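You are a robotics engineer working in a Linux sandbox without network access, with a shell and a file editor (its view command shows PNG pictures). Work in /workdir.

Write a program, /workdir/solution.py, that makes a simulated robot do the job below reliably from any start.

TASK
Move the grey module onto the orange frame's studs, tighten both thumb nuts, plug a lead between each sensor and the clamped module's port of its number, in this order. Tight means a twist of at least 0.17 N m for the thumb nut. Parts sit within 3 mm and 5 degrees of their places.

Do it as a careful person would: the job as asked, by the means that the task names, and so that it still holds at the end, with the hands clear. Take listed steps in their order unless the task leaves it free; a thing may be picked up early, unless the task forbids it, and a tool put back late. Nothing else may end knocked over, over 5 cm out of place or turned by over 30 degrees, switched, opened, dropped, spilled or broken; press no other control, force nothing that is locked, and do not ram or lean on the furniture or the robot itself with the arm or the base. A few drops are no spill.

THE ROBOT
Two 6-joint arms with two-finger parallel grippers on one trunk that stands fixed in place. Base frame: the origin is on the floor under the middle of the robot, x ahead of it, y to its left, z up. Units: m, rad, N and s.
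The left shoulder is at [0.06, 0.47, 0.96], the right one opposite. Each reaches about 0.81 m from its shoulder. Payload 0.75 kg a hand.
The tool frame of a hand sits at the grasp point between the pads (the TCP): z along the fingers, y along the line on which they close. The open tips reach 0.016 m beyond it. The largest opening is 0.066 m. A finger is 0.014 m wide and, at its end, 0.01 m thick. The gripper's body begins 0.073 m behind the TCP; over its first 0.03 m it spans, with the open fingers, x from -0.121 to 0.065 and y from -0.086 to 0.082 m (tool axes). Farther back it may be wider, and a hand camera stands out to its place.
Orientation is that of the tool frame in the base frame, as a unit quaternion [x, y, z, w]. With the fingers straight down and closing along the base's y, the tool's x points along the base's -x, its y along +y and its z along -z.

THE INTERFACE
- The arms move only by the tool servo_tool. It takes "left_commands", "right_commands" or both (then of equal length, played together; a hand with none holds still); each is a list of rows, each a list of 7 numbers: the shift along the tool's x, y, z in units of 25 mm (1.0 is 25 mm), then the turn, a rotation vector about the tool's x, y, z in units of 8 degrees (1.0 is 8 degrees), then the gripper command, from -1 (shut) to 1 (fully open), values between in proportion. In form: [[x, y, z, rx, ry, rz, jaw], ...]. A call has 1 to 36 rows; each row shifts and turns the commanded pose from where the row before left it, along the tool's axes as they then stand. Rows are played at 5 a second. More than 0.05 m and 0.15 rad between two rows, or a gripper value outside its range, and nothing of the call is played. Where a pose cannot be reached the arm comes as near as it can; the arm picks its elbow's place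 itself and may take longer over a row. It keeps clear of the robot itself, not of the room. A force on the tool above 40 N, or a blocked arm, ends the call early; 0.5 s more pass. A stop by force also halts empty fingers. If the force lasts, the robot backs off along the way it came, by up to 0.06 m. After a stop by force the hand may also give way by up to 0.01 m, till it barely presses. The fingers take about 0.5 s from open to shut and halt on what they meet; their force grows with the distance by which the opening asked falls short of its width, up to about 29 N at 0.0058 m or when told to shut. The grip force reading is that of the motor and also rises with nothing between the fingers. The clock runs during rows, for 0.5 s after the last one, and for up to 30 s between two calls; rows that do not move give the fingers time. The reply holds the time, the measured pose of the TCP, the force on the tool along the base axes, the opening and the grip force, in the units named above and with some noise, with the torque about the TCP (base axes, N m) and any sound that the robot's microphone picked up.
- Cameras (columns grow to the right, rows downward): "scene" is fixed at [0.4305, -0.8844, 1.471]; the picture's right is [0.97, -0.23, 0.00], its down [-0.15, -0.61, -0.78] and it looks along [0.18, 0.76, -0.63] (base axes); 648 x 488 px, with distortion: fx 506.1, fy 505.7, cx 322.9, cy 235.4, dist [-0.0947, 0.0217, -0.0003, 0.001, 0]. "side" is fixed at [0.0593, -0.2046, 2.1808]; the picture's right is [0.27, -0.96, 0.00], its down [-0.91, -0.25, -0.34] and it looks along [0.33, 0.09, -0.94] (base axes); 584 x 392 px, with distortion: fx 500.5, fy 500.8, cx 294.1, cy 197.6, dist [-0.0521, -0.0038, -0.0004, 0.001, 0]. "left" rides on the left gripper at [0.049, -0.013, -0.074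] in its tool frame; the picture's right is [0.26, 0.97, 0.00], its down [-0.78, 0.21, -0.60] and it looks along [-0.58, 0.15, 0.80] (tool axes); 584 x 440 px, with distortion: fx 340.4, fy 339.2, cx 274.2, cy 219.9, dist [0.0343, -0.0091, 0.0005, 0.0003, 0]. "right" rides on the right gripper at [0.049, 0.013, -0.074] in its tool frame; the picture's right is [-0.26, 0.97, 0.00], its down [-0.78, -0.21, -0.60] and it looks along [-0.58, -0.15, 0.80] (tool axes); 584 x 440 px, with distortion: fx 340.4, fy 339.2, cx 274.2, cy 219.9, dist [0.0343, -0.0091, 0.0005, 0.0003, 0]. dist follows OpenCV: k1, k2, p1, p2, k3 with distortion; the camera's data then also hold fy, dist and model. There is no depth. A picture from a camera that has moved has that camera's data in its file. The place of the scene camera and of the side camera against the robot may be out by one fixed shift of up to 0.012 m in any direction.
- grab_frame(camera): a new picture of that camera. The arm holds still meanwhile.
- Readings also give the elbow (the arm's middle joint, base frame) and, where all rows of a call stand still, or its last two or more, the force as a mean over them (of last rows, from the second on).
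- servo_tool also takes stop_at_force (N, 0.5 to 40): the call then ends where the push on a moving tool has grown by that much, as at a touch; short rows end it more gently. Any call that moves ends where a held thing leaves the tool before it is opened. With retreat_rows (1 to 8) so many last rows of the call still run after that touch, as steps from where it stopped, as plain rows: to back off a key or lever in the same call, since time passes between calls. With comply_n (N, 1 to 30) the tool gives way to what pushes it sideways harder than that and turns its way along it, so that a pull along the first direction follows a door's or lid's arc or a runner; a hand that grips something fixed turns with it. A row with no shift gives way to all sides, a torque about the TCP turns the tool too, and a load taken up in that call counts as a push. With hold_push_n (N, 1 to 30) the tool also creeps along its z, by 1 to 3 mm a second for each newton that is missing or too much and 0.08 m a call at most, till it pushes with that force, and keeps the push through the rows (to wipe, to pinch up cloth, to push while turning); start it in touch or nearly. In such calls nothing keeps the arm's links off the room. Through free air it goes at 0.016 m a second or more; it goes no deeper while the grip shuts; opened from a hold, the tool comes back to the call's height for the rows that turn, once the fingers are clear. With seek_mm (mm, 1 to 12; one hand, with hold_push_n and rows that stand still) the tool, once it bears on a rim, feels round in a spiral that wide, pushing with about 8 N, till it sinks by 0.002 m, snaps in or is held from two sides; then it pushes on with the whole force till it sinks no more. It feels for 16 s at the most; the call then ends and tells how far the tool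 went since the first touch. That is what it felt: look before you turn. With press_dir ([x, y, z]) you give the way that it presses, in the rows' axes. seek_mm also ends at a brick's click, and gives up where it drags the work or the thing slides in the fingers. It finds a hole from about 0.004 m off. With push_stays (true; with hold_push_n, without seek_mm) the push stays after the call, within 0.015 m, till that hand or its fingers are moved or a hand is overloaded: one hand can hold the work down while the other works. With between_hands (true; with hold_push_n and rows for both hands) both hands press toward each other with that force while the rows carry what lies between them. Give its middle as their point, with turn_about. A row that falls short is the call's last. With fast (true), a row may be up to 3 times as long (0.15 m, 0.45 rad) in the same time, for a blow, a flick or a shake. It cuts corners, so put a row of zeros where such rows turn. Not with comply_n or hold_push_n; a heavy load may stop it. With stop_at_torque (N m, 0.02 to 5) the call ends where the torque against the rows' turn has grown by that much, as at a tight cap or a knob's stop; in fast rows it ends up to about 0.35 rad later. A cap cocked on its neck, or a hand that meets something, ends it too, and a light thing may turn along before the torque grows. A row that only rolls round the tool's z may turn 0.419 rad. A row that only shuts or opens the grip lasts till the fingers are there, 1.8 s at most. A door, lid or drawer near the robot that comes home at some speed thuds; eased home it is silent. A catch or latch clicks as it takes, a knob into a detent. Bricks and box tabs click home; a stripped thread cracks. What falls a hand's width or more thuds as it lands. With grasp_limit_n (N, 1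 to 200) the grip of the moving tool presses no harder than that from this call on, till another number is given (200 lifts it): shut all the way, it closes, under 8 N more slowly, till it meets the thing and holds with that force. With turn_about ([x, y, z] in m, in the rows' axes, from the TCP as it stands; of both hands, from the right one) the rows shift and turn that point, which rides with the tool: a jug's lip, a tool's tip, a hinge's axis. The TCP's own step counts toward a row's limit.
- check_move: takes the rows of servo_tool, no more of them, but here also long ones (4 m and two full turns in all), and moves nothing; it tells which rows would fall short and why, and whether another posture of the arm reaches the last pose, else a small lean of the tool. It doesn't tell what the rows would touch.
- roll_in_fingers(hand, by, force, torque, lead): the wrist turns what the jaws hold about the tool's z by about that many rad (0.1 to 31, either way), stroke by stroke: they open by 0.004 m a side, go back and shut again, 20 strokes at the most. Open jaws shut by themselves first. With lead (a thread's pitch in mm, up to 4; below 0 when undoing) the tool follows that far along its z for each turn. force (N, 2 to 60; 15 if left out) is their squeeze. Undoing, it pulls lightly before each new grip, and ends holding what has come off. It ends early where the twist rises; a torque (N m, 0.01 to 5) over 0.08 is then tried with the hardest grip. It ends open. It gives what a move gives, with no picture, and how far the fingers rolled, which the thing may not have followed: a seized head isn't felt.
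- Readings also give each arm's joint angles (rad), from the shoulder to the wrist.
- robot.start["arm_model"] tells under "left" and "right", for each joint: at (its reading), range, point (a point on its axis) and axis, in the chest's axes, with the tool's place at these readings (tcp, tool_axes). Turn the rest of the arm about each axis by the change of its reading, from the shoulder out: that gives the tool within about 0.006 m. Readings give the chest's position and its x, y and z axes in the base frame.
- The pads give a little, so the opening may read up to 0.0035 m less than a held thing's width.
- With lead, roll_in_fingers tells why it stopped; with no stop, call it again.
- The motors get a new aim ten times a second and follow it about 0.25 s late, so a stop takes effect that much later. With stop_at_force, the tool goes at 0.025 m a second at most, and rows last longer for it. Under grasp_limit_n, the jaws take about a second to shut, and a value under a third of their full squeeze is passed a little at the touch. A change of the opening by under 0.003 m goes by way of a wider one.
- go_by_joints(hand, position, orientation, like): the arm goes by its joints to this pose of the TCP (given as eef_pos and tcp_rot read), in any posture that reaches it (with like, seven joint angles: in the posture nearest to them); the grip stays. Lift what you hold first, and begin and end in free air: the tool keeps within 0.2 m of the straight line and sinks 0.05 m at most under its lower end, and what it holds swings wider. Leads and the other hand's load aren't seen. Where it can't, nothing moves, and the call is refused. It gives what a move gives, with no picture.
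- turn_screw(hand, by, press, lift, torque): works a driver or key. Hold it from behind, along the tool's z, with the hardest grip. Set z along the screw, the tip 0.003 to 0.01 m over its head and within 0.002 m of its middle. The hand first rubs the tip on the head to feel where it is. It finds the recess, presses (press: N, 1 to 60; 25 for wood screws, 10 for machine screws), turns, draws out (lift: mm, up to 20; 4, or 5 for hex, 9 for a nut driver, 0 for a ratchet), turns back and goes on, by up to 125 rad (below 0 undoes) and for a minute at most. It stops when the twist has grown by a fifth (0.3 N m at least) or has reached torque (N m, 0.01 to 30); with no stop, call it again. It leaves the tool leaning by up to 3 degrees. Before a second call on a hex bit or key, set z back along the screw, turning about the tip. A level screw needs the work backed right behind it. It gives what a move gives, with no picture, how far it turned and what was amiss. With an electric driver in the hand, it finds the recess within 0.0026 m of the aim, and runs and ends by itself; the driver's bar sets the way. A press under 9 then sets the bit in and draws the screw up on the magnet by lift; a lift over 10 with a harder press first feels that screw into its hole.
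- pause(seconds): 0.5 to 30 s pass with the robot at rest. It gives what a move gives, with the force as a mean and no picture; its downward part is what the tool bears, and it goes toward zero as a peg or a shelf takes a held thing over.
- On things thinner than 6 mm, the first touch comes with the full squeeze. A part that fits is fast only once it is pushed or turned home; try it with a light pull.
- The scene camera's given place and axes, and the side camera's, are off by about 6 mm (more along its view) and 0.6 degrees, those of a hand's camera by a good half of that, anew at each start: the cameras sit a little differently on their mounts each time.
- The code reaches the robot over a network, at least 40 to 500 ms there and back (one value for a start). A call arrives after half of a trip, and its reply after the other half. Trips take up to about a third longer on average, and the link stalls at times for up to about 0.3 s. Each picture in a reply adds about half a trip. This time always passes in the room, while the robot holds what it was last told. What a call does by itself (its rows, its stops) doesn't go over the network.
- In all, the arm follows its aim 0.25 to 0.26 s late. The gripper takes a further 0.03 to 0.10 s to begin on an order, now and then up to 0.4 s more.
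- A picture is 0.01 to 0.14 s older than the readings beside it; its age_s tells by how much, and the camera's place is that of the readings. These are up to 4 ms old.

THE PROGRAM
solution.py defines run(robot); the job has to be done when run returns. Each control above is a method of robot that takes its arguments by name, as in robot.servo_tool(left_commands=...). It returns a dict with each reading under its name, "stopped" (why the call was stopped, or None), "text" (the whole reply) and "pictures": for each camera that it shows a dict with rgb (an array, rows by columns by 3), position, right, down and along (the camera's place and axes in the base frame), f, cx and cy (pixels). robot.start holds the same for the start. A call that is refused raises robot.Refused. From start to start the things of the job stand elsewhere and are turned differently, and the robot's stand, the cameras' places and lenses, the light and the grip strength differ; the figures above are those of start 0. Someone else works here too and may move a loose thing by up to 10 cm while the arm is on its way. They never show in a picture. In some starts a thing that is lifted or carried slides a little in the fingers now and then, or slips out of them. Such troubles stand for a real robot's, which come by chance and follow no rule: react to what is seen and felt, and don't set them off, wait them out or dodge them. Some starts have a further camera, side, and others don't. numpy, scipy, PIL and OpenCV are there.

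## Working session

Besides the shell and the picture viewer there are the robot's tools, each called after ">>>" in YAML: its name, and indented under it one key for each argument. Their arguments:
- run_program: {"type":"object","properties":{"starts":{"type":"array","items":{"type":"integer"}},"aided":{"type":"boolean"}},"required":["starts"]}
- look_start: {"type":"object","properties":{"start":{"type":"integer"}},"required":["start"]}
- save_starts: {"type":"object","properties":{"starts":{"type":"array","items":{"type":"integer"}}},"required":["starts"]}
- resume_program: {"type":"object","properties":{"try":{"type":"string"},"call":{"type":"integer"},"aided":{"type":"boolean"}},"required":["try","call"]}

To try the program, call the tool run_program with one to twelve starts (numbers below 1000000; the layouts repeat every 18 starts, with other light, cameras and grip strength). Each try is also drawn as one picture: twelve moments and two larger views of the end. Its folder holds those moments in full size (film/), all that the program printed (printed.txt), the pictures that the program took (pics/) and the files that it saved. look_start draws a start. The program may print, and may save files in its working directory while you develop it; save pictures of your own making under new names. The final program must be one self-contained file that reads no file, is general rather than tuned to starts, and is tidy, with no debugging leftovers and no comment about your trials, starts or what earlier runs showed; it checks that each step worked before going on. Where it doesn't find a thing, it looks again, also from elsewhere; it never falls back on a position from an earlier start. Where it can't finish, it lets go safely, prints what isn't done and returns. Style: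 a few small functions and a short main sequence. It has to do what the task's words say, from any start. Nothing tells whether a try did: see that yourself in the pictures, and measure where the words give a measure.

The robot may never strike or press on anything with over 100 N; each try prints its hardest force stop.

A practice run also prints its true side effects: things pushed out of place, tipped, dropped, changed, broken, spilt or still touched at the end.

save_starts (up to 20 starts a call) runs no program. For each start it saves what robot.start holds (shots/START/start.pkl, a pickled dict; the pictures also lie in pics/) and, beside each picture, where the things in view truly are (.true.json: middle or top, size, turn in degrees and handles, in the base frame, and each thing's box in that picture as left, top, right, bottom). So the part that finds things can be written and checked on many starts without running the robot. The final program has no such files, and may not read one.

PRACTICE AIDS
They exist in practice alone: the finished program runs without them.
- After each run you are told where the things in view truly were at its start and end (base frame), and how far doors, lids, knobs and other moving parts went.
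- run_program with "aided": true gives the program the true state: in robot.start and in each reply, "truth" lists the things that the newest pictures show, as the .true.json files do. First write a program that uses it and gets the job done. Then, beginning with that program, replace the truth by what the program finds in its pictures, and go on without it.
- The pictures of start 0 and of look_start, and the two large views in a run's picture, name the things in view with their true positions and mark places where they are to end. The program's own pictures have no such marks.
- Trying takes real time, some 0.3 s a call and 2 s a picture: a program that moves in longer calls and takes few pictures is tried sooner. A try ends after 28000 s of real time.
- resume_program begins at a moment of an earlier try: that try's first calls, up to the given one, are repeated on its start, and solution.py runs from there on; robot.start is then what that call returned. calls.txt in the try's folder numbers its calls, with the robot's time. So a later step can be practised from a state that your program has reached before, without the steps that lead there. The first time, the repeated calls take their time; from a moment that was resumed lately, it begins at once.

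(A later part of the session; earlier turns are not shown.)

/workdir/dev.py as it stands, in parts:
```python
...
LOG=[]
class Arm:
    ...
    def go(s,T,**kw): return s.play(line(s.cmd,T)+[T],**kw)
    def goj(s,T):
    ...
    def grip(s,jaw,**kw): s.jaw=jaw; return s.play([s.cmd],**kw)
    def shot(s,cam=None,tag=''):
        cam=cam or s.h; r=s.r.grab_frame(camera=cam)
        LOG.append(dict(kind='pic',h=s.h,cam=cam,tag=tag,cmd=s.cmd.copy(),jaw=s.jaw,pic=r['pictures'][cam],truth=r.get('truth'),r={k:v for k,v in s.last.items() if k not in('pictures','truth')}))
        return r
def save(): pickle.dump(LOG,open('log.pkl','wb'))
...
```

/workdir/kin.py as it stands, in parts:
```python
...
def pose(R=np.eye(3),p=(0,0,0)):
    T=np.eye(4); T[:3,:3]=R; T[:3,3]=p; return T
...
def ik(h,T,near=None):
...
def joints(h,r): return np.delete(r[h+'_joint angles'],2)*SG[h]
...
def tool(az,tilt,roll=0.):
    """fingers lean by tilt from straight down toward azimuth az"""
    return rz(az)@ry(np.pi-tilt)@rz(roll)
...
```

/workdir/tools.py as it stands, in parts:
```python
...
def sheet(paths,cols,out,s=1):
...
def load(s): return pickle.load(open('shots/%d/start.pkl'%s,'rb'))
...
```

>>> run_program:
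  starts: [4,5,11]
  aided: true

```text
start 4: the program ran to its end; ended at 133 s after 72 calls; force stops 0; side effects: none; picture: runs/004_start4/film.png
truly, at the start (base frame, m): small electronic module middle [0.314, 0.247, 0.763], turned -90.0 degrees; thumb nut middle [0.444, 0.385, 0.75], turned -88.0 degrees; thumb nut middle [0.54, 0.29, 0.75], turned -38.0 degrees; sensor lead middle [0.287, -0.363, 0.748]; lead plug middle [0.303, -0.273, 0.749], turned -22.0 degrees; lead plug middle [0.333, -0.285, 0.747], turned -37.0 degrees; sensor lead middle [0.42, -0.387, 0.743]; lead plug middle [0.396, -0.298, 0.747], turned 3.0 degrees; lead plug middle [0.437, -0.292, 0.747], turned 3.0 degrees; sensor lead middle [0.5, -0.366, 0.743]; lead plug middle [0.471, -0.275, 0.747], turned -178.0 degrees; lead plug middle [0.51, -0.271, 0.747], turned -175.0 degrees; sensor lead middle [0.574, -0.28, 0.743]; lead plug middle [0.61, -0.192, 0.747], turned 142.0 degrees; lead plug middle [0.643, -0.214, 0.747], turned 145.0 degrees
truly, at the end (base frame, m): small electronic module middle [0.314, 0.247, 0.763], turned -90.0 degrees; thumb nut middle [0.444, 0.385, 0.75], turned -88.0 degrees; thumb nut middle [0.54, 0.29, 0.75], turned -38.0 degrees; sensor lead middle [0.287, -0.363, 0.748]; lead plug middle [0.303, -0.273, 0.749], turned -22.0 degrees; lead plug middle [0.333, -0.285, 0.747], turned -37.0 degrees; sensor lead middle [0.42, -0.387, 0.743]; lead plug middle [0.396, -0.298, 0.747], turned 3.0 degrees; lead plug middle [0.437, -0.292, 0.747], turned 3.0 degrees; sensor lead middle [0.5, -0.366, 0.743]; lead plug middle [0.471, -0.275, 0.747], turned -178.0 degrees; lead plug middle [0.51, -0.271, 0.747], turned -175.0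 degrees; sensor lead middle [0.574, -0.28, 0.743]; lead plug middle [0.61, -0.192, 0.747], turned 142.0 degrees; lead plug middle [0.643, -0.214, 0.747], turned 145.0 degrees
skip [0.435 0.    0.79 ] 0.33 -0.9 0 -0.9
skip [0.435 0.    0.79 ] 0.3 -0.9 0 1.3
skip [0.435 0.    0.79 ] 0.3 -0.9 0.0 -2.4
skip [0.435 0.    0.79 ] 0.33 0.9 0 0.9
skip [0.435 0.    0.79 ] 0.3 0.9 0 -1.3
skip [0.435 0.    0.79 ] 0.3 0.9 0.0 2.4

start 5: the program ran to its end; ended at 116 s after 72 calls; force stops 0; side effects: none; picture: runs/004_start5/film.png
truly, at the start (base frame, m): small electronic module middle [0.343, 0.288, 0.763], turned -74.0 degrees; thumb nut middle [0.572, 0.215, 0.75], turned -80.0 degrees; thumb nut middle [0.447, 0.29, 0.75], turned -2.0 degrees; sensor lead middle [0.278, -0.387, 0.743]; lead plug middle [0.259, -0.294, 0.747], turned 176.0 degrees; lead plug middle [0.299, -0.294, 0.747], turned 178.0 degrees; sensor lead middle [0.356, -0.376, 0.743]; lead plug middle [0.347, -0.281, 0.747], turned 169.0 degrees; lead plug middle [0.387, -0.286, 0.747], turned 172.0 degrees; sensor lead middle [0.446, -0.394, 0.745]; lead plug middle [0.428, -0.3, 0.747], turned -2.0 degrees; lead plug middle [0.468, -0.304, 0.748], turned -53.0 degrees; sensor lead middle [0.499, -0.379, 0.747]; lead plug middle [0.512, -0.287, 0.747], turned -21.0 degrees; lead plug middle [0.548, -0.296, 0.747], turned -20.0 degrees
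truly, at the end (base frame, m): small electronic module middle [0.343, 0.288, 0.763], turned -74.0 degrees; thumb nut middle [0.572, 0.215, 0.75], turned -80.0 degrees; thumb nut middle [0.447, 0.29, 0.75], turned -2.0 degrees; sensor lead middle [0.278, -0.387, 0.743]; lead plug middle [0.259, -0.294, 0.747], turned 176.0 degrees; lead plug middle [0.299, -0.294, 0.747], turned 178.0 degrees; sensor lead middle [0.356, -0.376, 0.743]; lead plug middle [0.347, -0.281, 0.747], turned 169.0 degrees; lead plug middle [0.387, -0.286, 0.747], turned 172.0 degrees; sensor lead middle [0.446, -0.394, 0.745]; lead plug middle [0.428, -0.3, 0.747], turned -2.0 degrees; lead plug middle [0.468, -0.304, 0.748], turned -53.0 degrees; sensor lead middle [0.499, -0.379, 0.747]; lead plug middle [0.512, -0.287, 0.747], turned -21.0 degrees; lead plug middle [0.548, -0.296, 0.747], turned -20.0 degrees; wiring chart middle [0.701, -0.411, 0.873], turned -90.0 degrees
skip [0.435 0.    0.79 ] 0.33 -0.9 0 -0.9
skip [0.435 0.    0.79 ] 0.3 -0.9 0 1.3
skip [0.435 0.    0.79 ] 0.3 -0.9 0.0 -2.4
skip [0.435 0.    0.79 ] 0.33 0.9 0 0.9
skip [0.435 0.    0.79 ] 0.3 0.9 0 -1.3
skip [0.435 0.    0.79 ] 0.3 0.9 0.0 2.4

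start 11: the program ran to its end; ended at 121 s after 72 calls; force stops 0; side effects: none; picture: runs/004_start11/film.png
truly, at the start (base frame, m): small electronic module middle [0.364, 0.373, 0.763], turned -84.0 degrees; thumb nut middle [0.467, 0.38, 0.75], turned 92.0 degrees; thumb nut middle [0.451, 0.295, 0.75], turned -77.0 degrees; sensor lead middle [0.307, -0.282, 0.743]; lead plug middle [0.305, -0.187, 0.747], turned 165.0 degrees; lead plug middle [0.344, -0.195, 0.747], turned 168.0 degrees; sensor lead middle [0.403, -0.284, 0.743]; lead plug middle [0.396, -0.19, 0.747], turned 167.0 degrees; lead plug middle [0.436, -0.196, 0.747], turned 170.0 degrees; sensor lead middle [0.531, -0.29, 0.743]; lead plug middle [0.479, -0.211, 0.747], turned -163.0 degrees; lead plug middle [0.517, -0.196, 0.747], turned -160.0 degrees; sensor lead middle [0.616, -0.178, 0.743]; lead plug middle [0.593, -0.086, 0.747], turned 178.0 degrees; lead plug middle [0.633, -0.084, 0.747], turned -179.0 degrees
truly, at the end (base frame, m): small electronic module middle [0.364, 0.373, 0.763], turned -84.0 degrees; thumb nut middle [0.467, 0.38, 0.75], turned 92.0 degrees; thumb nut middle [0.451, 0.295, 0.75], turned -77.0 degrees; sensor lead middle [0.307, -0.282, 0.743]; lead plug middle [0.305, -0.187, 0.747], turned 165.0 degrees; lead plug middle [0.344, -0.195, 0.747], turned 168.0 degrees; sensor lead middle [0.403, -0.284, 0.743]; lead plug middle [0.396, -0.19, 0.747], turned 167.0 degrees; lead plug middle [0.436, -0.196, 0.747], turned 170.0 degrees; sensor lead middle [0.531, -0.29, 0.743]; lead plug middle [0.479, -0.211, 0.747], turned -163.0 degrees; lead plug middle [0.517, -0.196, 0.747], turned -160.0 degrees; sensor lead middle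 [0.616, -0.178, 0.743]; lead plug middle [0.593, -0.086, 0.747], turned 178.0 degrees; lead plug middle [0.633, -0.084, 0.747], turned -179.0 degrees; leaflet middle [0.719, 0.307, 0.873], turned -86.0 degrees
skip [0.435 0.    0.79 ] 0.33 -0.9 0 -0.9
skip [0.435 0.    0.79 ] 0.3 -0.9 0 1.3
skip [0.435 0.    0.79 ] 0.3 -0.9 0.0 -2.4
skip [0.435 0.    0.79 ] 0.33 0.9 0 0.9
skip [0.435 0.    0.79 ] 0.3 0.9 0 -1.3
skip [0.435 0.    0.79 ] 0.3 0.9 0.0 2.4
```

```bash
cd /workdir; ls runs; cat runs/*_start4/printed.txt | cut -c1-200
```

```text
002_start13
003_start0
004_start11
004_start4
004_start5
skip [0.435 0.    0.79 ] 0.33 -0.9 0 -0.9
skip [0.435 0.    0.79 ] 0.3 -0.9 0 1.3
skip [0.435 0.    0.79 ] 0.3 -0.9 0.0 -2.4
skip [0.435 0.    0.79 ] 0.33 0.9 0 0.9
skip [0.435 0.    0.79 ] 0.3 0.9 0 -1.3
skip [0.435 0.    0.79 ] 0.3 0.9 0.0 2.4
```

```bash
cd /workdir; ls -l --time-style=full-iso runs/004_*/solution.py runs/004_*/log.pkl | cut -c25-; cat >> tools.py <<'E'
def pics(run): return [e for e in pickle.load(open('runs/%s/log.pkl'%run,'rb')) if e['kind']=='pic']
def lab(im,t):
    im=np.ascontiguousarray(im[...,::-1]); cv2.putText(im,str(t),(5,22),0,0.7,(0,255,255),2); return im
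E
python3 -c "
from tools import *
P=pics('004_start5')
sheet([lab(e['pic']['rgb'],i) for i,e in enumerate(P)][:16],4,'v/b.png',0.85)
sheet([lab(e['pic']['rgb'],i) for i,e in enumerate(P)][19:],4,'v/c.png',0.85)
"
```

```text
 27273144 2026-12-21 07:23:03.817360222 +0000 runs/004_start11/log.pkl
     1836 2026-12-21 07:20:11.374951785 +0000 runs/004_start11/solution.py
 27270679 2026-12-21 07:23:06.865360349 +0000 runs/004_start4/log.pkl
     1836 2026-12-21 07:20:11.579999581 +0000 runs/004_start4/solution.py
 27270917 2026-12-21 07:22:58.861360014 +0000 runs/004_start5/log.pkl
     1836 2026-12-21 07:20:11.222803199 +0000 runs/004_start5/solution.py
```

View /workdir/v/b.png

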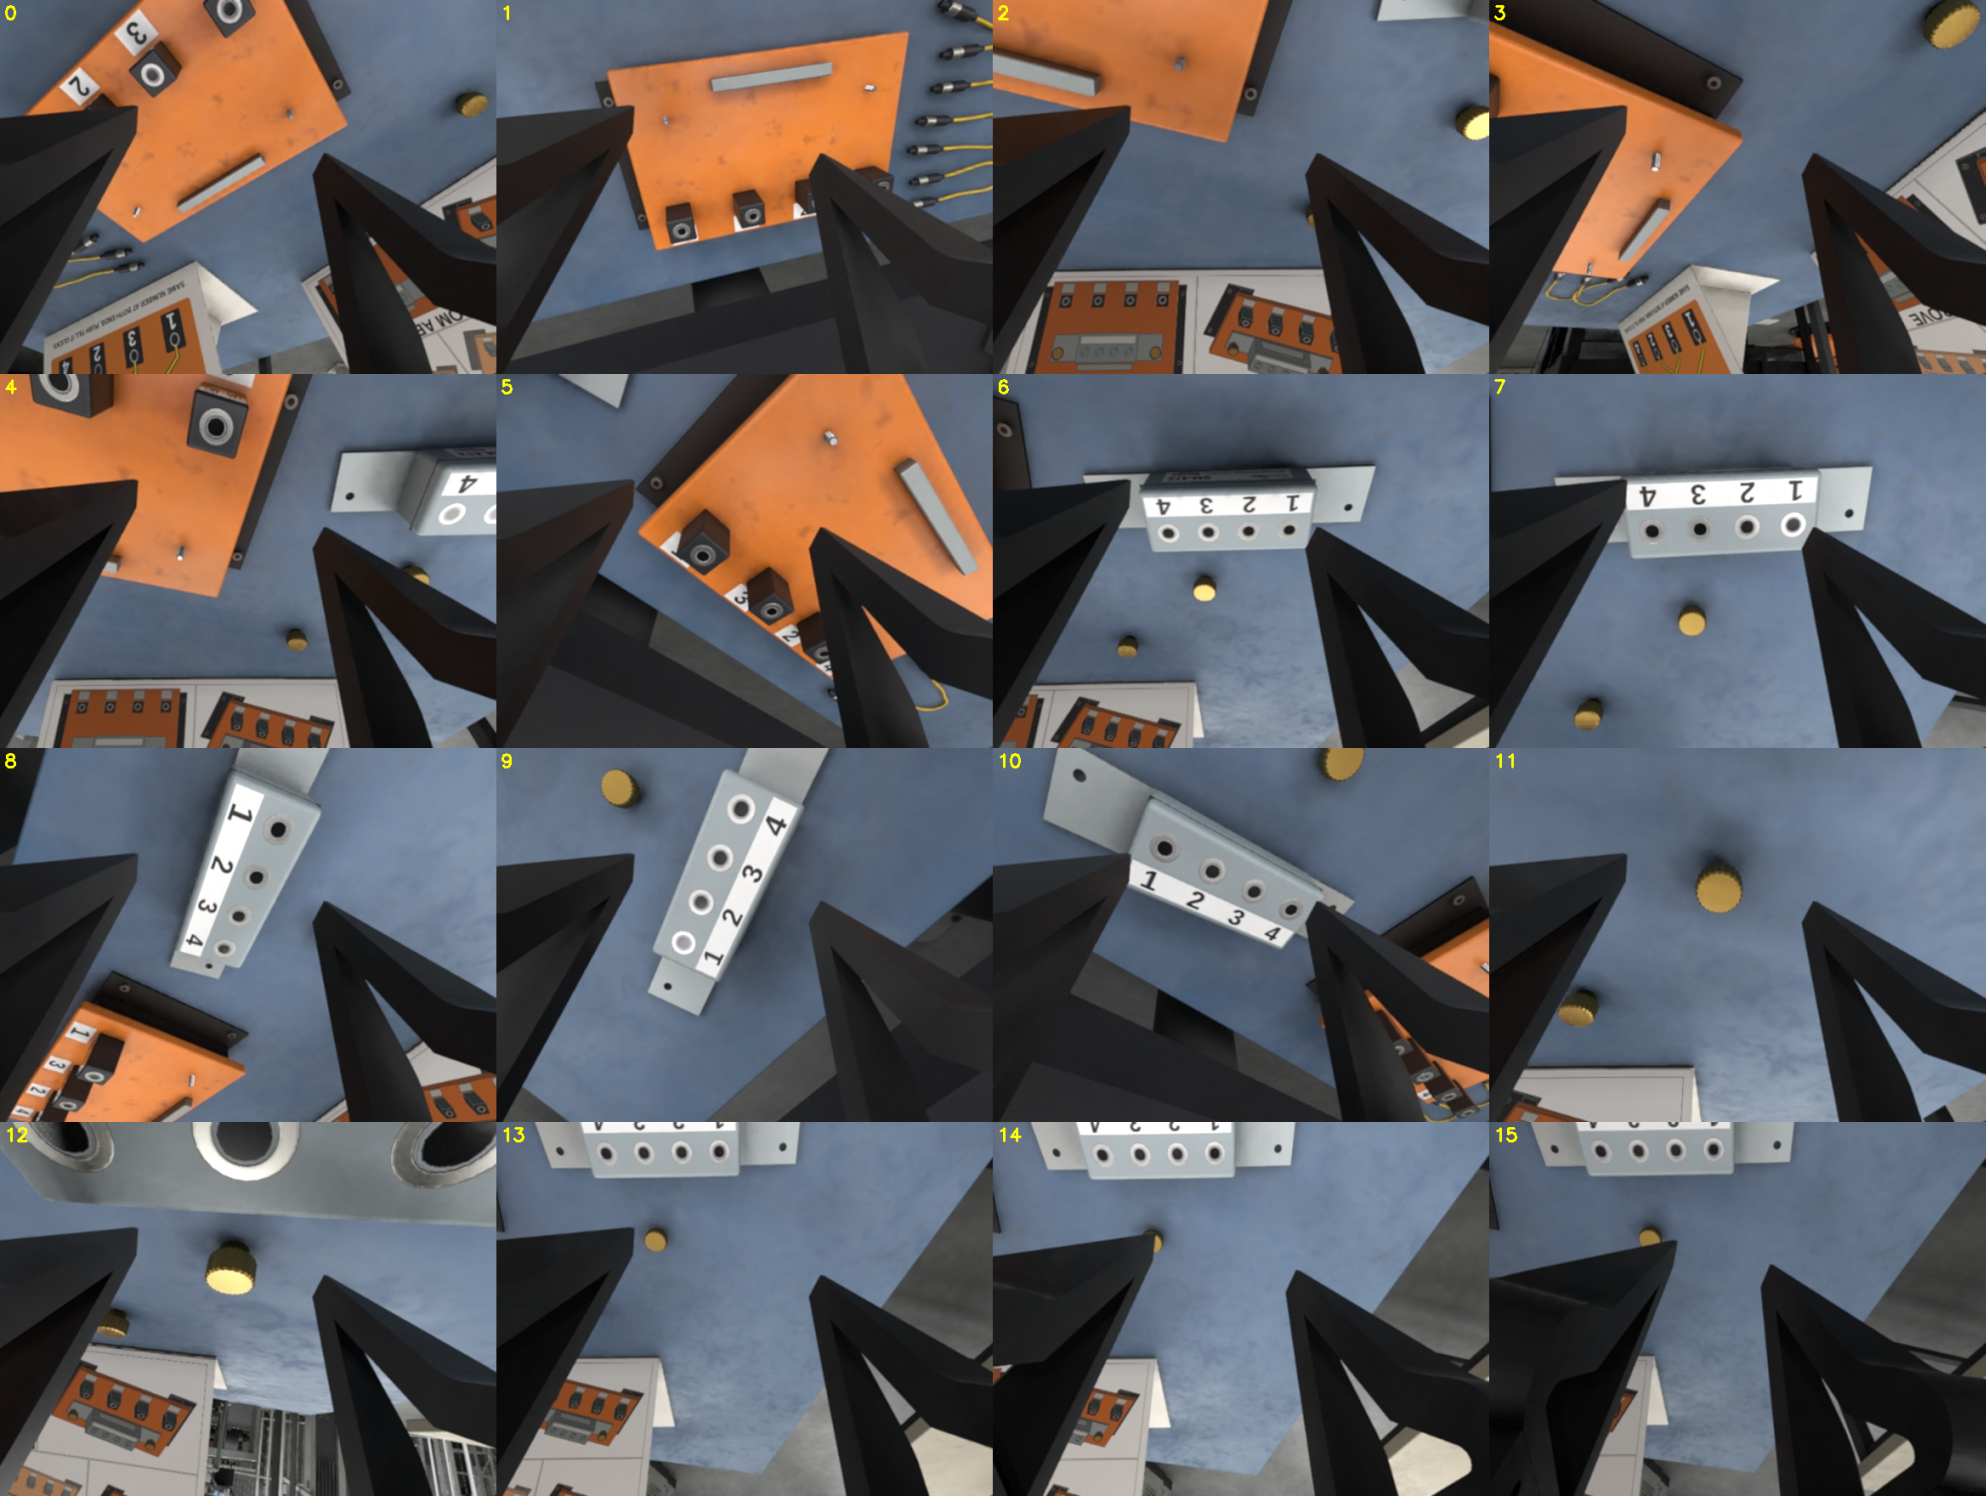

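View /workdir/v/c.png

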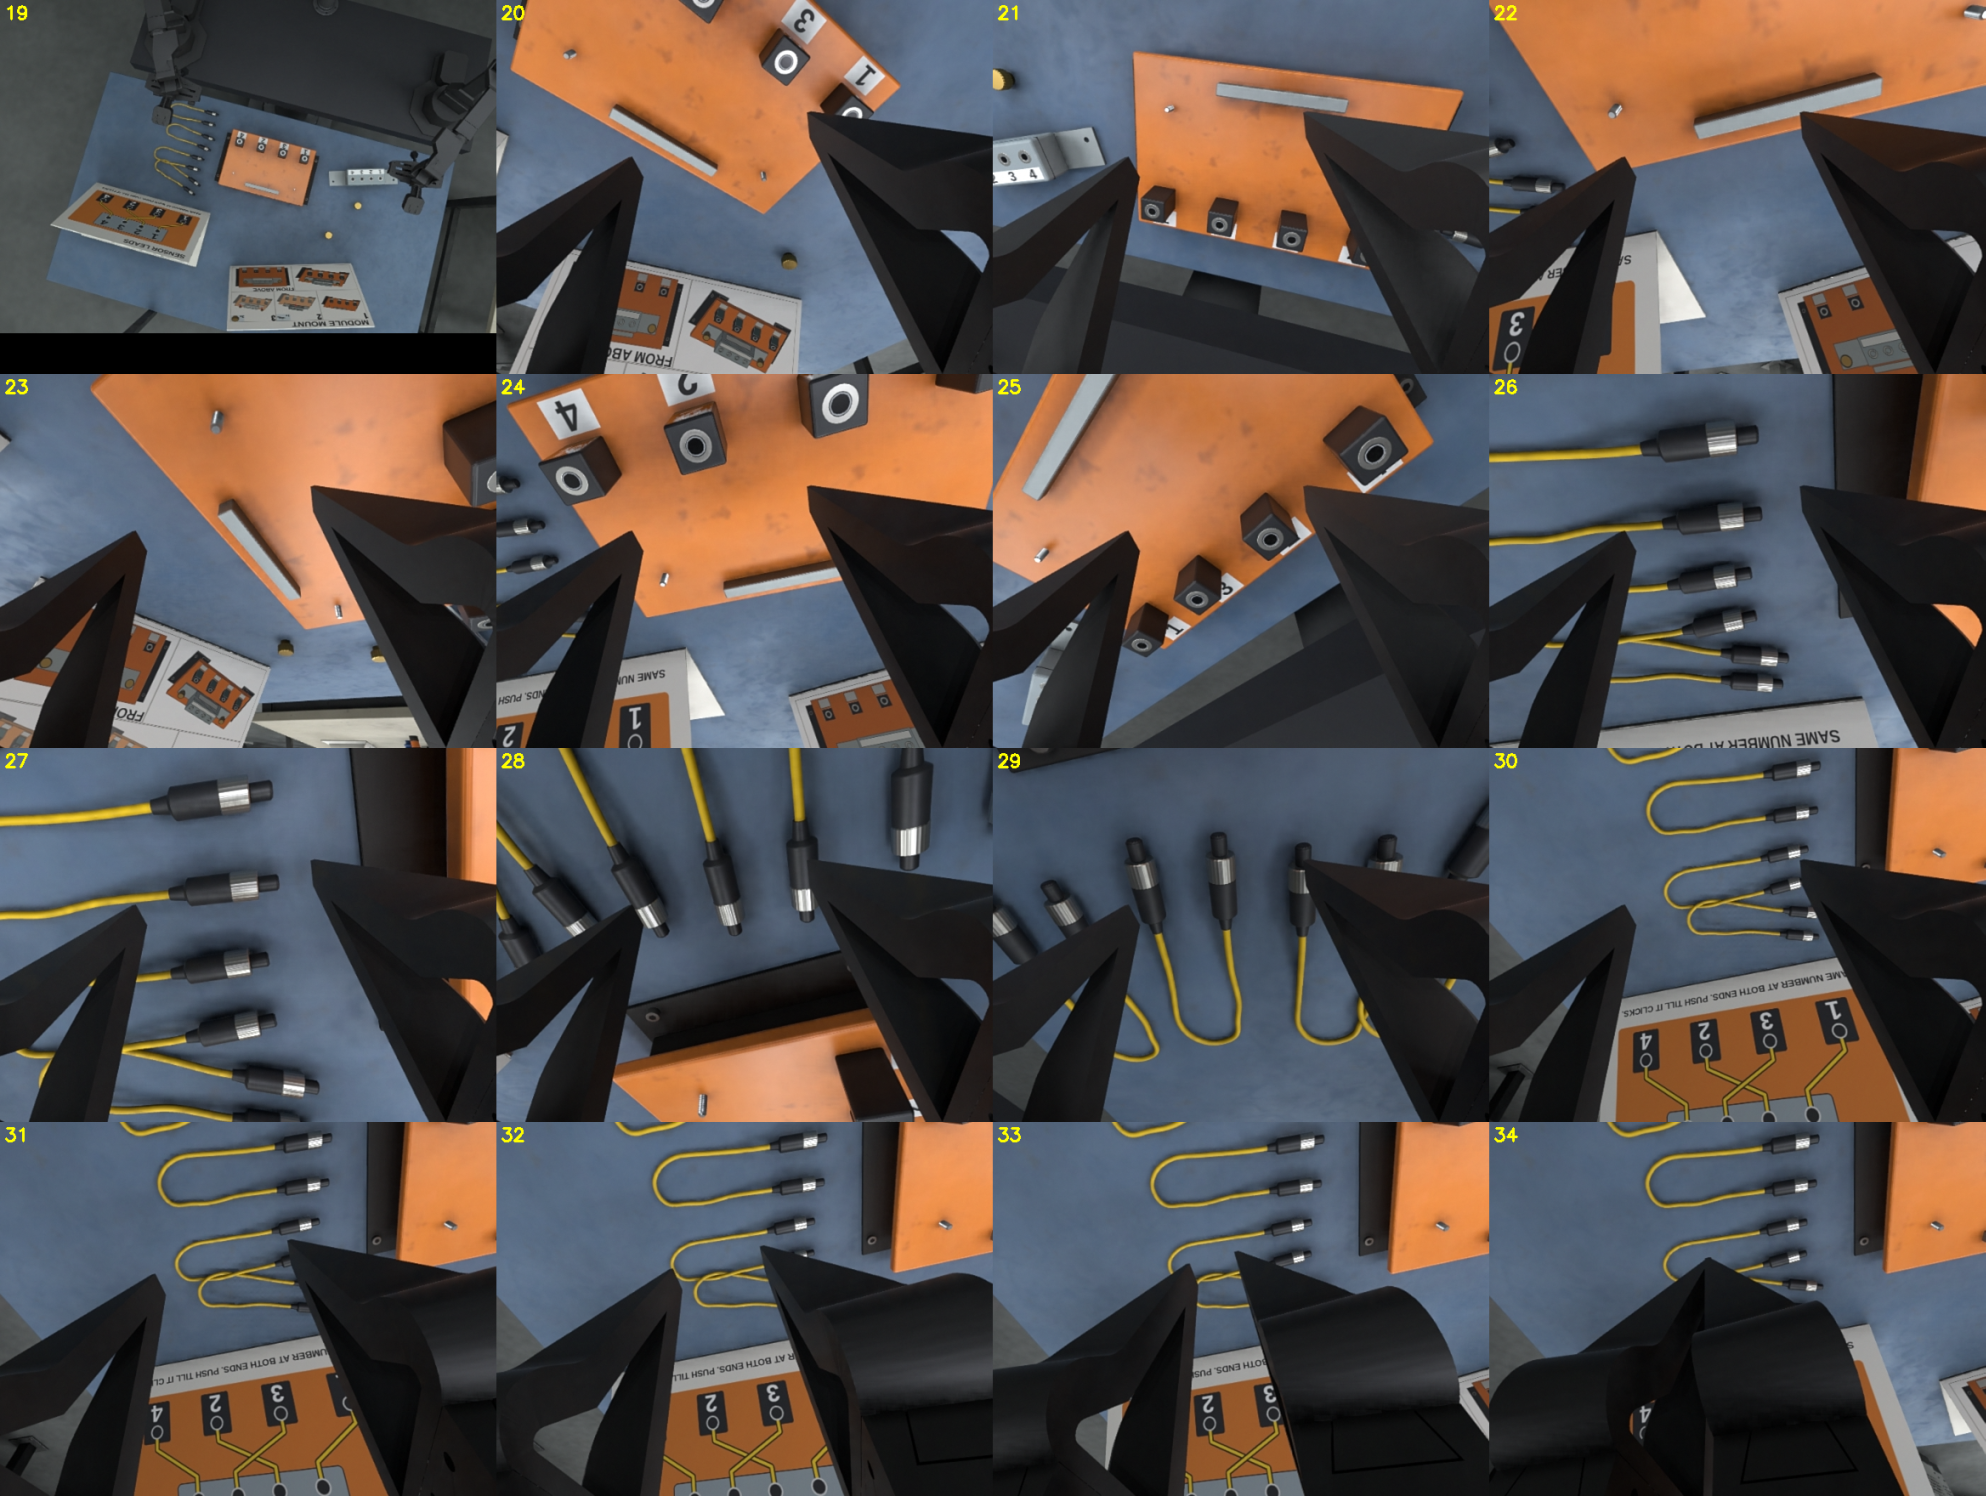

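```bash
cd /workdir
cat > solution.py <<'E'
import sys; sys.path.insert(0,'/workdir')
from dev import *
D=np.radians
def run(robot):
    L,R=Arm(robot,'left'),Arm(robot,'right')
    tr=robot.start['truth']
    plugs=sorted((t for t in tr if 'plug' in t['name']),key=lambda t:t['centre'])
    p=plugs[2]; c=np.array(p['centre']); az=D(p['yaw']%180-90+0)
    if az<0: az+=np.pi
    print(p,az)
    try:
        L.goj(pose(tool(-1.45,D(100),0),[.42,.05,1.0]))
        # tip toward +x of the tool
        T=pose(tool(az,0,np.pi),c+[0,0,.08])
        if abs(ik('right',T)[5])>3: T=pose(tool(az,0,0),c+[0,0,.08])
        R.goj(T); R.grip(0.1); R.shot(); L.shot()
        T=T.copy(); T[2,3]=c[2]+.016; R.go(T); R.shot(); print(R.last['right_eef_pos'],R.last['right_force'])
        R.grip(-1); print(R.last['right_gripper_width'],R.last['right_gripper_force']); R.shot()
        for dz in (.05,.1,.15,.2,.28,.36):
            U=T.copy(); U[2,3]+=dz; R.go(U); L.shot(); L.shot('scene')
        R.shot()
        R.goj(pose(tool(1.2,D(90),0),[.42,-.15,1.1])); L.shot(); L.shot('scene'); R.shot()
        R.goj(pose(tool(0,D(90),0),[.45,-.22,1.05])); L.shot(); L.shot('scene'); R.shot()
        R.goj(pose(tool(1.2,D(90),0),[.45,-.15,1.0])); L.shot(); L.shot('scene');
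        R.goj(pose(tool(1.2,D(90),0),[.45,-.05,.9])); L.shot('scene'); L.shot('side'); R.shot()
    finally: save()
E
```

```text
(no output)
```

>>> run_program:
  starts: [0,17]
  aided: true

```text
start 0: the program ran to its end; ended at 56 s after 43 calls; force stops 0; side effects: mod lead2 a is still touched; picture: runs/005_start0/film.png
truly, at the start (base frame, m): small electronic module middle [0.513, 0.278, 0.763], turned -82.0 degrees; thumb nut middle [0.64, 0.387, 0.75], turned -145.0 degrees; thumb nut middle [0.655, 0.264, 0.75], turned -114.0 degrees; sensor lead middle [0.403, -0.426, 0.743]; lead plug middle [0.379, -0.334, 0.747], turned 178.0 degrees; lead plug middle [0.419, -0.333, 0.747], turned -179.0 degrees; sensor lead middle [0.482, -0.385, 0.743]; lead plug middle [0.478, -0.29, 0.747], turned 166.0 degrees; lead plug middle [0.517, -0.297, 0.747], turned 169.0 degrees; sensor lead middle [0.57, -0.436, 0.743]; lead plug middle [0.561, -0.341, 0.747], turned 169.0 degrees; lead plug middle [0.601, -0.346, 0.747], turned 172.0 degrees; sensor lead middle [0.672, -0.354, 0.743]; lead plug middle [0.663, -0.26, 0.747], turned 169.0 degrees; lead plug middle [0.703, -0.265, 0.747], turned 172.0 degrees
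truly, at the end (base frame, m): small electronic module middle [0.513, 0.278, 0.763], turned -82.0 degrees; thumb nut middle [0.64, 0.387, 0.75], turned -145.0 degrees; thumb nut middle [0.655, 0.264, 0.75], turned -114.0 degrees; sensor lead middle [0.402, -0.426, 0.743]; lead plug middle [0.379, -0.334, 0.747], turned 178.0 degrees; lead plug middle [0.417, -0.332, 0.747], turned -179.0 degrees; sensor lead middle [0.5, -0.122, 0.795]; lead plug middle [0.438, -0.146, 0.794], turned 55.0 degrees; lead plug middle [0.41, -0.122, 0.759], turned 0.0 degrees; sensor lead middle [0.57, -0.436, 0.743]; lead plug middle [0.561, -0.341, 0.747], turned -6.0 degrees; lead plug middle [0.601, -0.346, 0.747], turned 172.0 degrees; sensor lead middle [0.672, -0.354, 0.743]; lead plug middle [0.663, -0.26, 0.747], turned 169.0 degrees; lead plug middle [0.703, -0.265, 0.747], turned 172.0 degrees; leaflet middle [0.807, 0.175, 0.873], turned -95.0 degrees
{'name': 'lead plug', 'centre': [0.478, -0.29, 0.747], 'size': [0.015, 0.015, 0.054], 'yaw': 166.0, 'tilt': 90, 'foot_top_z': [0.74, 0.755]} 1.3264502315156905
[0.4799, -0.2861, 0.7603] [1.0, 0.2, 1.7]
0.0132 28.9

start 17: the program ran to its end; ended at 30 s after 43 calls; force stops 0; side effects: mod lead2 a is still touched; picture: runs/005_start17/film.png
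truly, at the start (base frame, m): small electronic module middle [0.444, 0.23, 0.763], turned -109.0 degrees; thumb nut middle [0.602, 0.264, 0.75], turned -66.0 degrees; thumb nut middle [0.571, 0.212, 0.75], turned -79.0 degrees; sensor lead middle [0.347, -0.421, 0.743]; lead plug middle [0.326, -0.328, 0.747], turned 177.0 degrees; lead plug middle [0.366, -0.328, 0.747], turned 180.0 degrees; sensor lead middle [0.474, -0.471, 0.743]; lead plug middle [0.451, -0.379, 0.747], turned 178.0 degrees; lead plug middle [0.491, -0.378, 0.747], turned -179.0 degrees; sensor lead middle [0.545, -0.431, 0.743]; lead plug middle [0.533, -0.337, 0.747], turned 171.0 degrees; lead plug middle [0.573, -0.34, 0.747], turned 174.0 degrees; sensor lead middle [0.689, -0.441, 0.743]; lead plug middle [0.642, -0.359, 0.747], turned 18.0 degrees; lead plug middle [0.68, -0.345, 0.747], turned 19.0 degrees
truly, at the end (base frame, m): small electronic module middle [0.444, 0.23, 0.763], turned -109.0 degrees; thumb nut middle [0.602, 0.264, 0.75], turned -66.0 degrees; thumb nut middle [0.571, 0.212, 0.75], turned -79.0 degrees; sensor lead middle [0.347, -0.421, 0.743]; lead plug middle [0.326, -0.328, 0.747], turned 177.0 degrees; lead plug middle [0.366, -0.328, 0.747], turned 180.0 degrees; sensor lead middle [0.652, -0.299, 1.028]; lead plug middle [0.603, -0.263, 1.094], turned 18.0 degrees; lead plug middle [0.67, -0.296, 0.873], turned 158.0 degrees; sensor lead middle [0.545, -0.431, 0.743]; lead plug middle [0.533, -0.337, 0.747], turned 67.0 degrees; lead plug middle [0.573, -0.34, 0.747], turned 174.0 degrees; sensor lead middle [0.689, -0.441, 0.743]; lead plug middle [0.642, -0.359, 0.747], turned 18.0 degrees; lead plug middle [0.68, -0.345, 0.747], turned 19.0 degrees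; wiring chart middle [0.823, -0.44, 0.873], turned -94.0 degrees
{'name': 'lead plug', 'centre': [0.451, -0.379, 0.747], 'size': [0.015, 0.015, 0.054], 'yaw': 178.0, 'tilt': 90, 'foot_top_z': [0.74, 0.755]} 1.53588974175501
[0.4557, -0.3748, 0.7625] [0.7, 0.9, 3.7]
0.0135 33.0
```

```bash
cd /workdir; python3 -c "
from tools import *
P=pics('005_start17')
sheet([lab(e['pic']['rgb'],i) for i,e in enumerate(P)][0:],6,'v/b.png',0.52)
"
```

```text
(no output)
```

View /workdir/v/b.png

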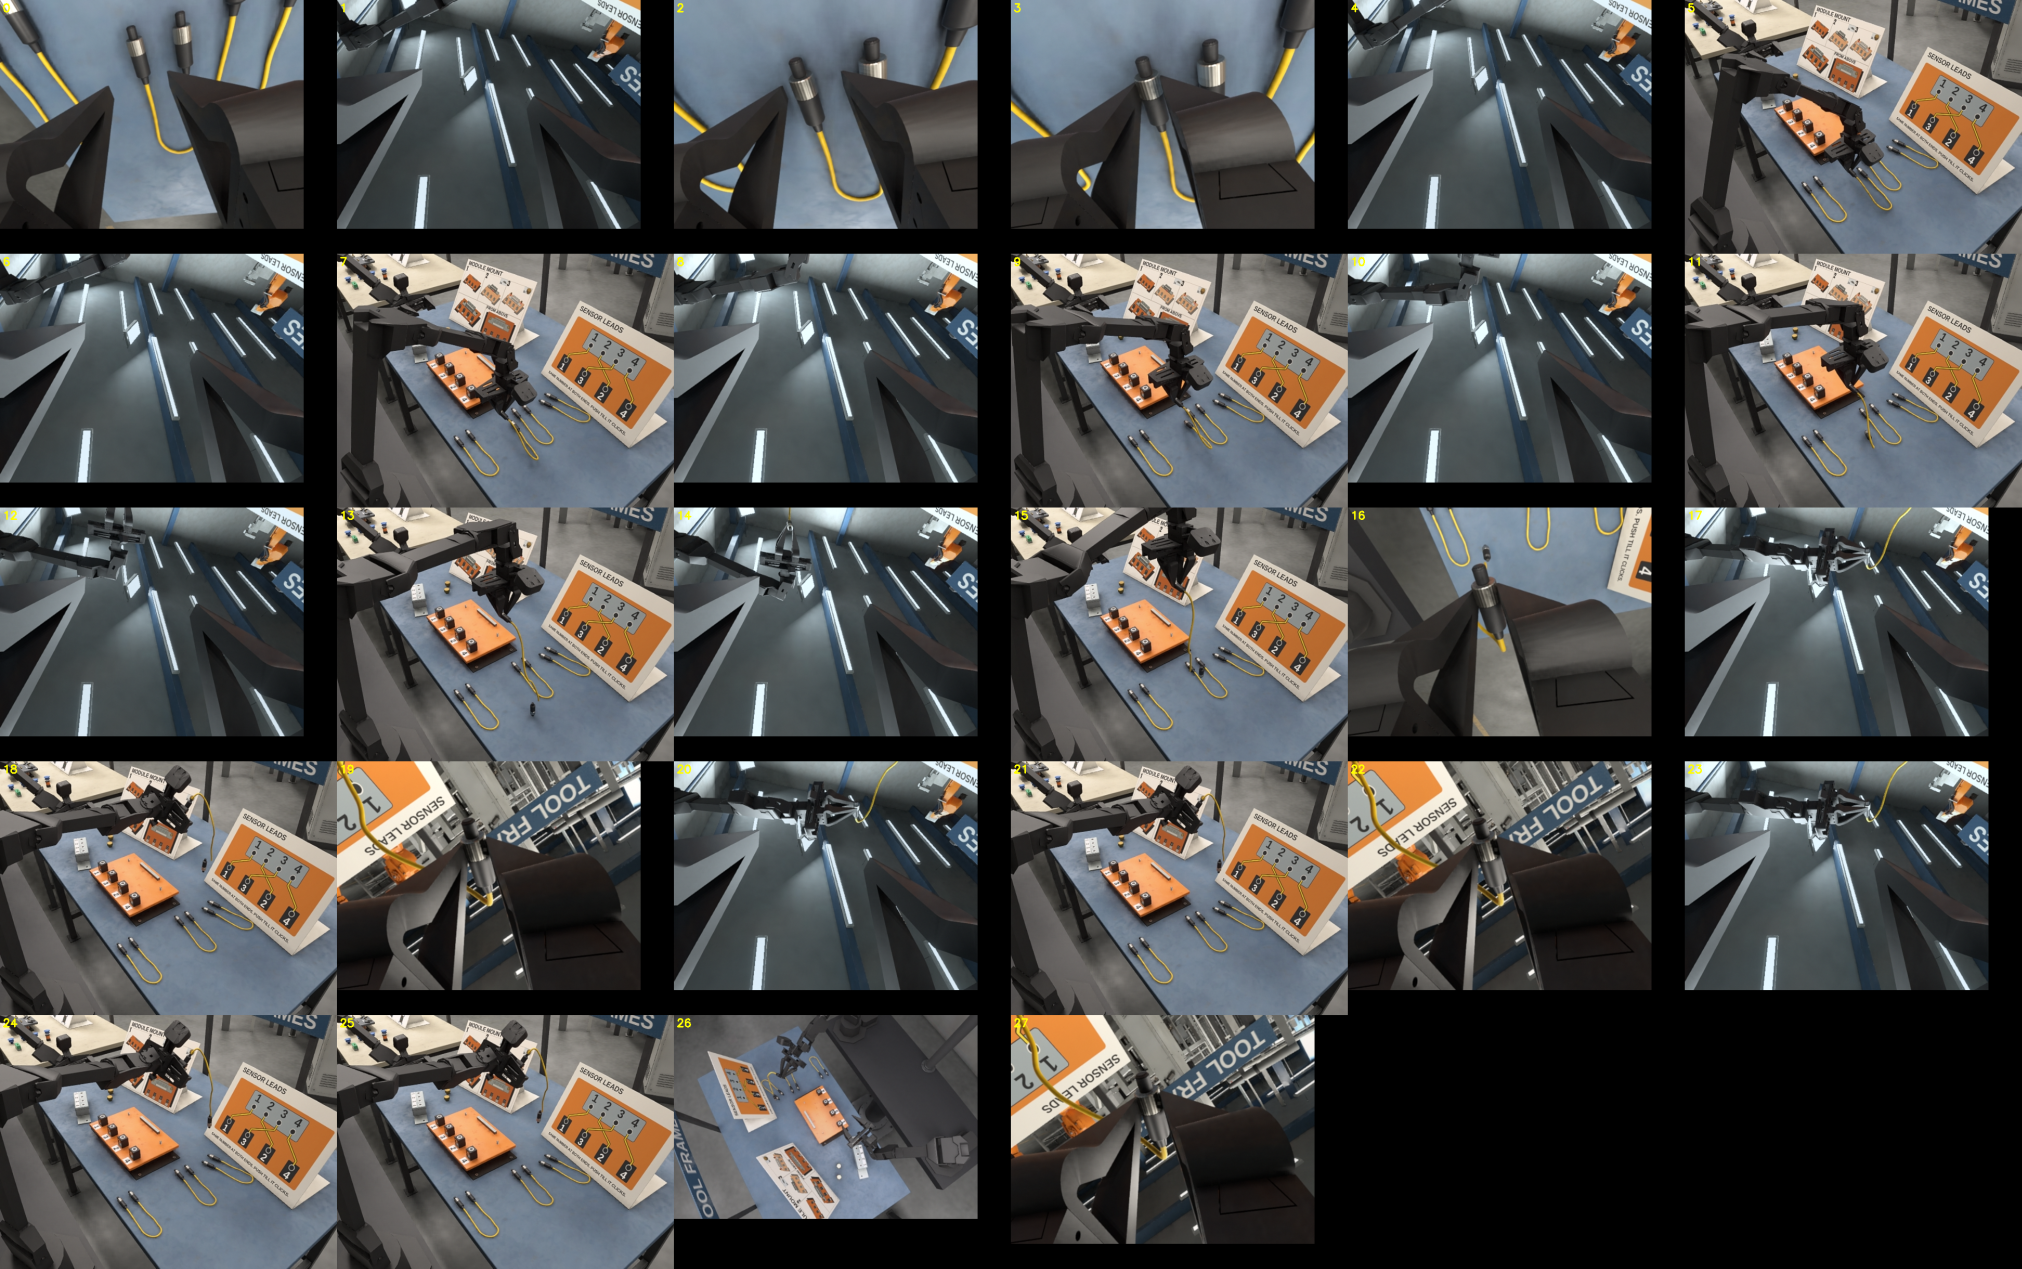

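```bash
cd /workdir; python3 -c "
from tools import *; from kin import *
np.set_printoptions(precision=3,suppress=True,linewidth=150)
for run in ('005_start17','005_start0'):
  for e in pickle.load(open('runs/%s/log.pkl'%run,'rb')):
    if e['kind']=='move' and e['h']=='right':
        r=e['r']; q=joints('right',r)
        print(r['time'],e['cmd'][:3,3],np.array(r['right_eef_pos']),ik('right',e['cmd'],q),q,[l for l in r['text'].split('\n') if not l.startswith(('left_','right_','chest','time','right joints'))])
" | cut -c1-600 | grep -v '^[0-9]\.' 
```

```text
10.4 [ 0.451 -0.379  0.763] [ 0.456 -0.375  0.762] [0.229 0.531 1.891 0.    0.72  1.834] [0.232 0.541 1.876 0.01  0.714 1.826] []
11.6 [ 0.451 -0.379  0.763] [ 0.455 -0.374  0.762] [0.229 0.531 1.891 0.    0.72  1.834] [0.232 0.541 1.876 0.016 0.714 1.82 ] []
12.9 [ 0.451 -0.379  0.813] [ 0.448 -0.376  0.8  ] [0.229 0.415 1.876 0.    0.851 1.834] [0.232 0.447 1.876 0.016 0.836 1.82 ] []
14.4 [ 0.451 -0.379  0.863] [ 0.446 -0.377  0.85 ] [0.229 0.316 1.833 0.    0.993 1.834] [0.23  0.342 1.845 0.014 0.977 1.82 ] []
16.0 [ 0.451 -0.379  0.913] [ 0.447 -0.378  0.9  ] [0.229 0.237 1.763 0.    1.142 1.834] [0.227 0.26  1.778 0.014 1.126 1.822] []
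17.5 [ 0.451 -0.379  0.963] [ 0.448 -0.378  0.95 ] [0.229 0.18  1.666 0.    1.295 1.834] [0.227 0.199 1.684 0.012 1.283 1.822] []
19.2 [ 0.451 -0.379  1.043] [ 0.451 -0.378  1.028] [0.229 0.141 1.45  0.    1.551 1.834] [0.225 0.162 1.47  0.012 1.534 1.822] []
20.9 [ 0.451 -0.379  1.123] [ 0.449 -0.379  1.115] [0.229 0.176 1.132 0.    1.833 1.834] [0.223 0.169 1.171 0.012 1.806 1.826] []
25.9 [ 0.42 -0.15  1.1 ] [ 0.587 -0.273  1.099] [ 0.436  0.01   2.121 -1.065 -0.913  0.835] [ 0.361  0.094  1.785 -0.88   0.017  1.358] ["right hand out of reach, approached as far as the arm can: row 17 (row 17: the arm can't take that pose from this posture; short by 0.009 m and 0.07 rad)"]
27.3 [ 0.45 -0.22  1.05] [ 0.586 -0.272  1.099] [ 0.92   0.109  2.2   -2.044  1.106  2.422] [ 0.367  0.093  1.787 -0.88   0.023  1.36 ] ["right hand out of reach, approached as far as the arm can: row 1 (row 1: the arm can't take that pose from this posture; short by 0.021 m and 0.122 rad)"]
28.6 [ 0.45 -0.15  1.  ] [ 0.585 -0.271  1.097] [ 0.399  0.311  2.12  -0.938 -1.099  0.554] [ 0.368  0.093  1.792 -0.869  0.023  1.361] ["right hand out of reach, approached as far as the arm can: row 1 (row 1: the arm can't take that pose from this posture; short by 0.024 m and 0.122 rad)"]
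29.7 [ 0.45 -0.05  0.9 ] [ 0.585 -0.271  1.097] [ 0.635  0.683  1.902 -0.642 -1.108  0.322] [ 0.368  0.093  1.792 -0.871  0.021  1.361] ["right hand out of reach, approached as far as the arm can: row 1 (row 1: the arm can't take that pose from this posture; short by 0.03 m and 0.017 rad)"]
10.0 [ 0.478 -0.29   0.827] [ 0.48  -0.286  0.825] [0.407 0.527 1.615 0.    0.999 2.222] [0.408 0.538 1.606 0.012 0.99  2.211] []
12.9 [ 0.478 -0.29   0.763] [ 0.48  -0.286  0.76 ] [0.407 0.655 1.64  0.    0.847 2.222] [0.408 0.665 1.632 0.014 0.833 2.215] []
15.0 [ 0.478 -0.29   0.763] [ 0.479 -0.287  0.759] [0.407 0.655 1.64  0.    0.847 2.222] [0.41  0.667 1.632 0.009 0.836 2.222] []
17.2 [ 0.478 -0.29   0.813] [ 0.471 -0.29   0.797] [0.407 0.553 1.624 0.    0.964 2.222] [0.41  0.585 1.632 0.01  0.951 2.222] []
20.2 [ 0.478 -0.29   0.863] [ 0.473 -0.289  0.844] [0.407 0.468 1.582 0.    1.093 2.222] [0.408 0.504 1.588 0.009 1.079 2.222] []
23.2 [ 0.478 -0.29   0.913] [ 0.473 -0.289  0.894] [0.407 0.401 1.51  0.    1.231 2.222] [0.408 0.429 1.531 0.009 1.211 2.222] []
26.1 [ 0.478 -0.29   0.963] [ 0.475 -0.289  0.944] [0.407 0.356 1.409 0.    1.377 2.222] [0.407 0.384 1.428 0.009 1.36  2.222] []
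29.3 [ 0.478 -0.29   1.043] [ 0.478 -0.288  1.023] [0.407 0.337 1.17  0.    1.635 2.222] [0.405 0.358 1.204 0.009 1.606 2.222] []
32.4 [ 0.478 -0.29   1.123] [ 0.478 -0.289  1.116] [0.407 0.421 0.762 0.    1.959 2.222] [0.405 0.415 0.799 0.009 1.932 2.222] []
40.9 [ 0.42 -0.15  1.1 ] [ 0.424 -0.15   1.091] [ 0.436  0.01   2.121 -1.065 -0.913  0.835] [ 0.433  0.035  2.119 -1.052 -0.916  0.824] []
45.9 [ 0.45 -0.22  1.05] [ 0.439 -0.18   0.957] [ 0.92   0.109  2.2   -2.044  1.106  2.422] [ 0.646  0.058  2.159 -1.04  -0.019  1.087] ["right hand out of reach, approached as far as the arm can: row 9 (row 9: the arm can't take that pose from this posture; short by 0.009 m and 0.087 rad)"]
49.3 [ 0.45 -0.15  1.  ] [ 0.438 -0.181  0.954] [ 0.399  0.311  2.12  -0.938 -1.099  0.554] [ 0.648  0.059  2.164 -1.035 -0.016  1.075] ["right hand out of reach, approached as far as the arm can: row 1 (row 1: the arm can't take that pose from this posture; short by 0.021 m and 0.105 rad)"]
53.6 [ 0.45 -0.05  0.9 ] [ 0.424 -0.142  0.815] [ 0.635  0.683  1.902 -0.642 -1.108  0.322] [ 0.763  0.469  2.171  0.187 -0.414 -0.063] []
```

```bash
cd /workdir; python3 -c "
from tools import *
P=pics('005_start0')
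sheet([lab(P[i]['pic']['rgb'][:440,:584],i) for i in (5,7,9,11,13,15,18,21,24,25,26,23)],4,'v/b.png',0.8)
"
```

```text
(no output)
```

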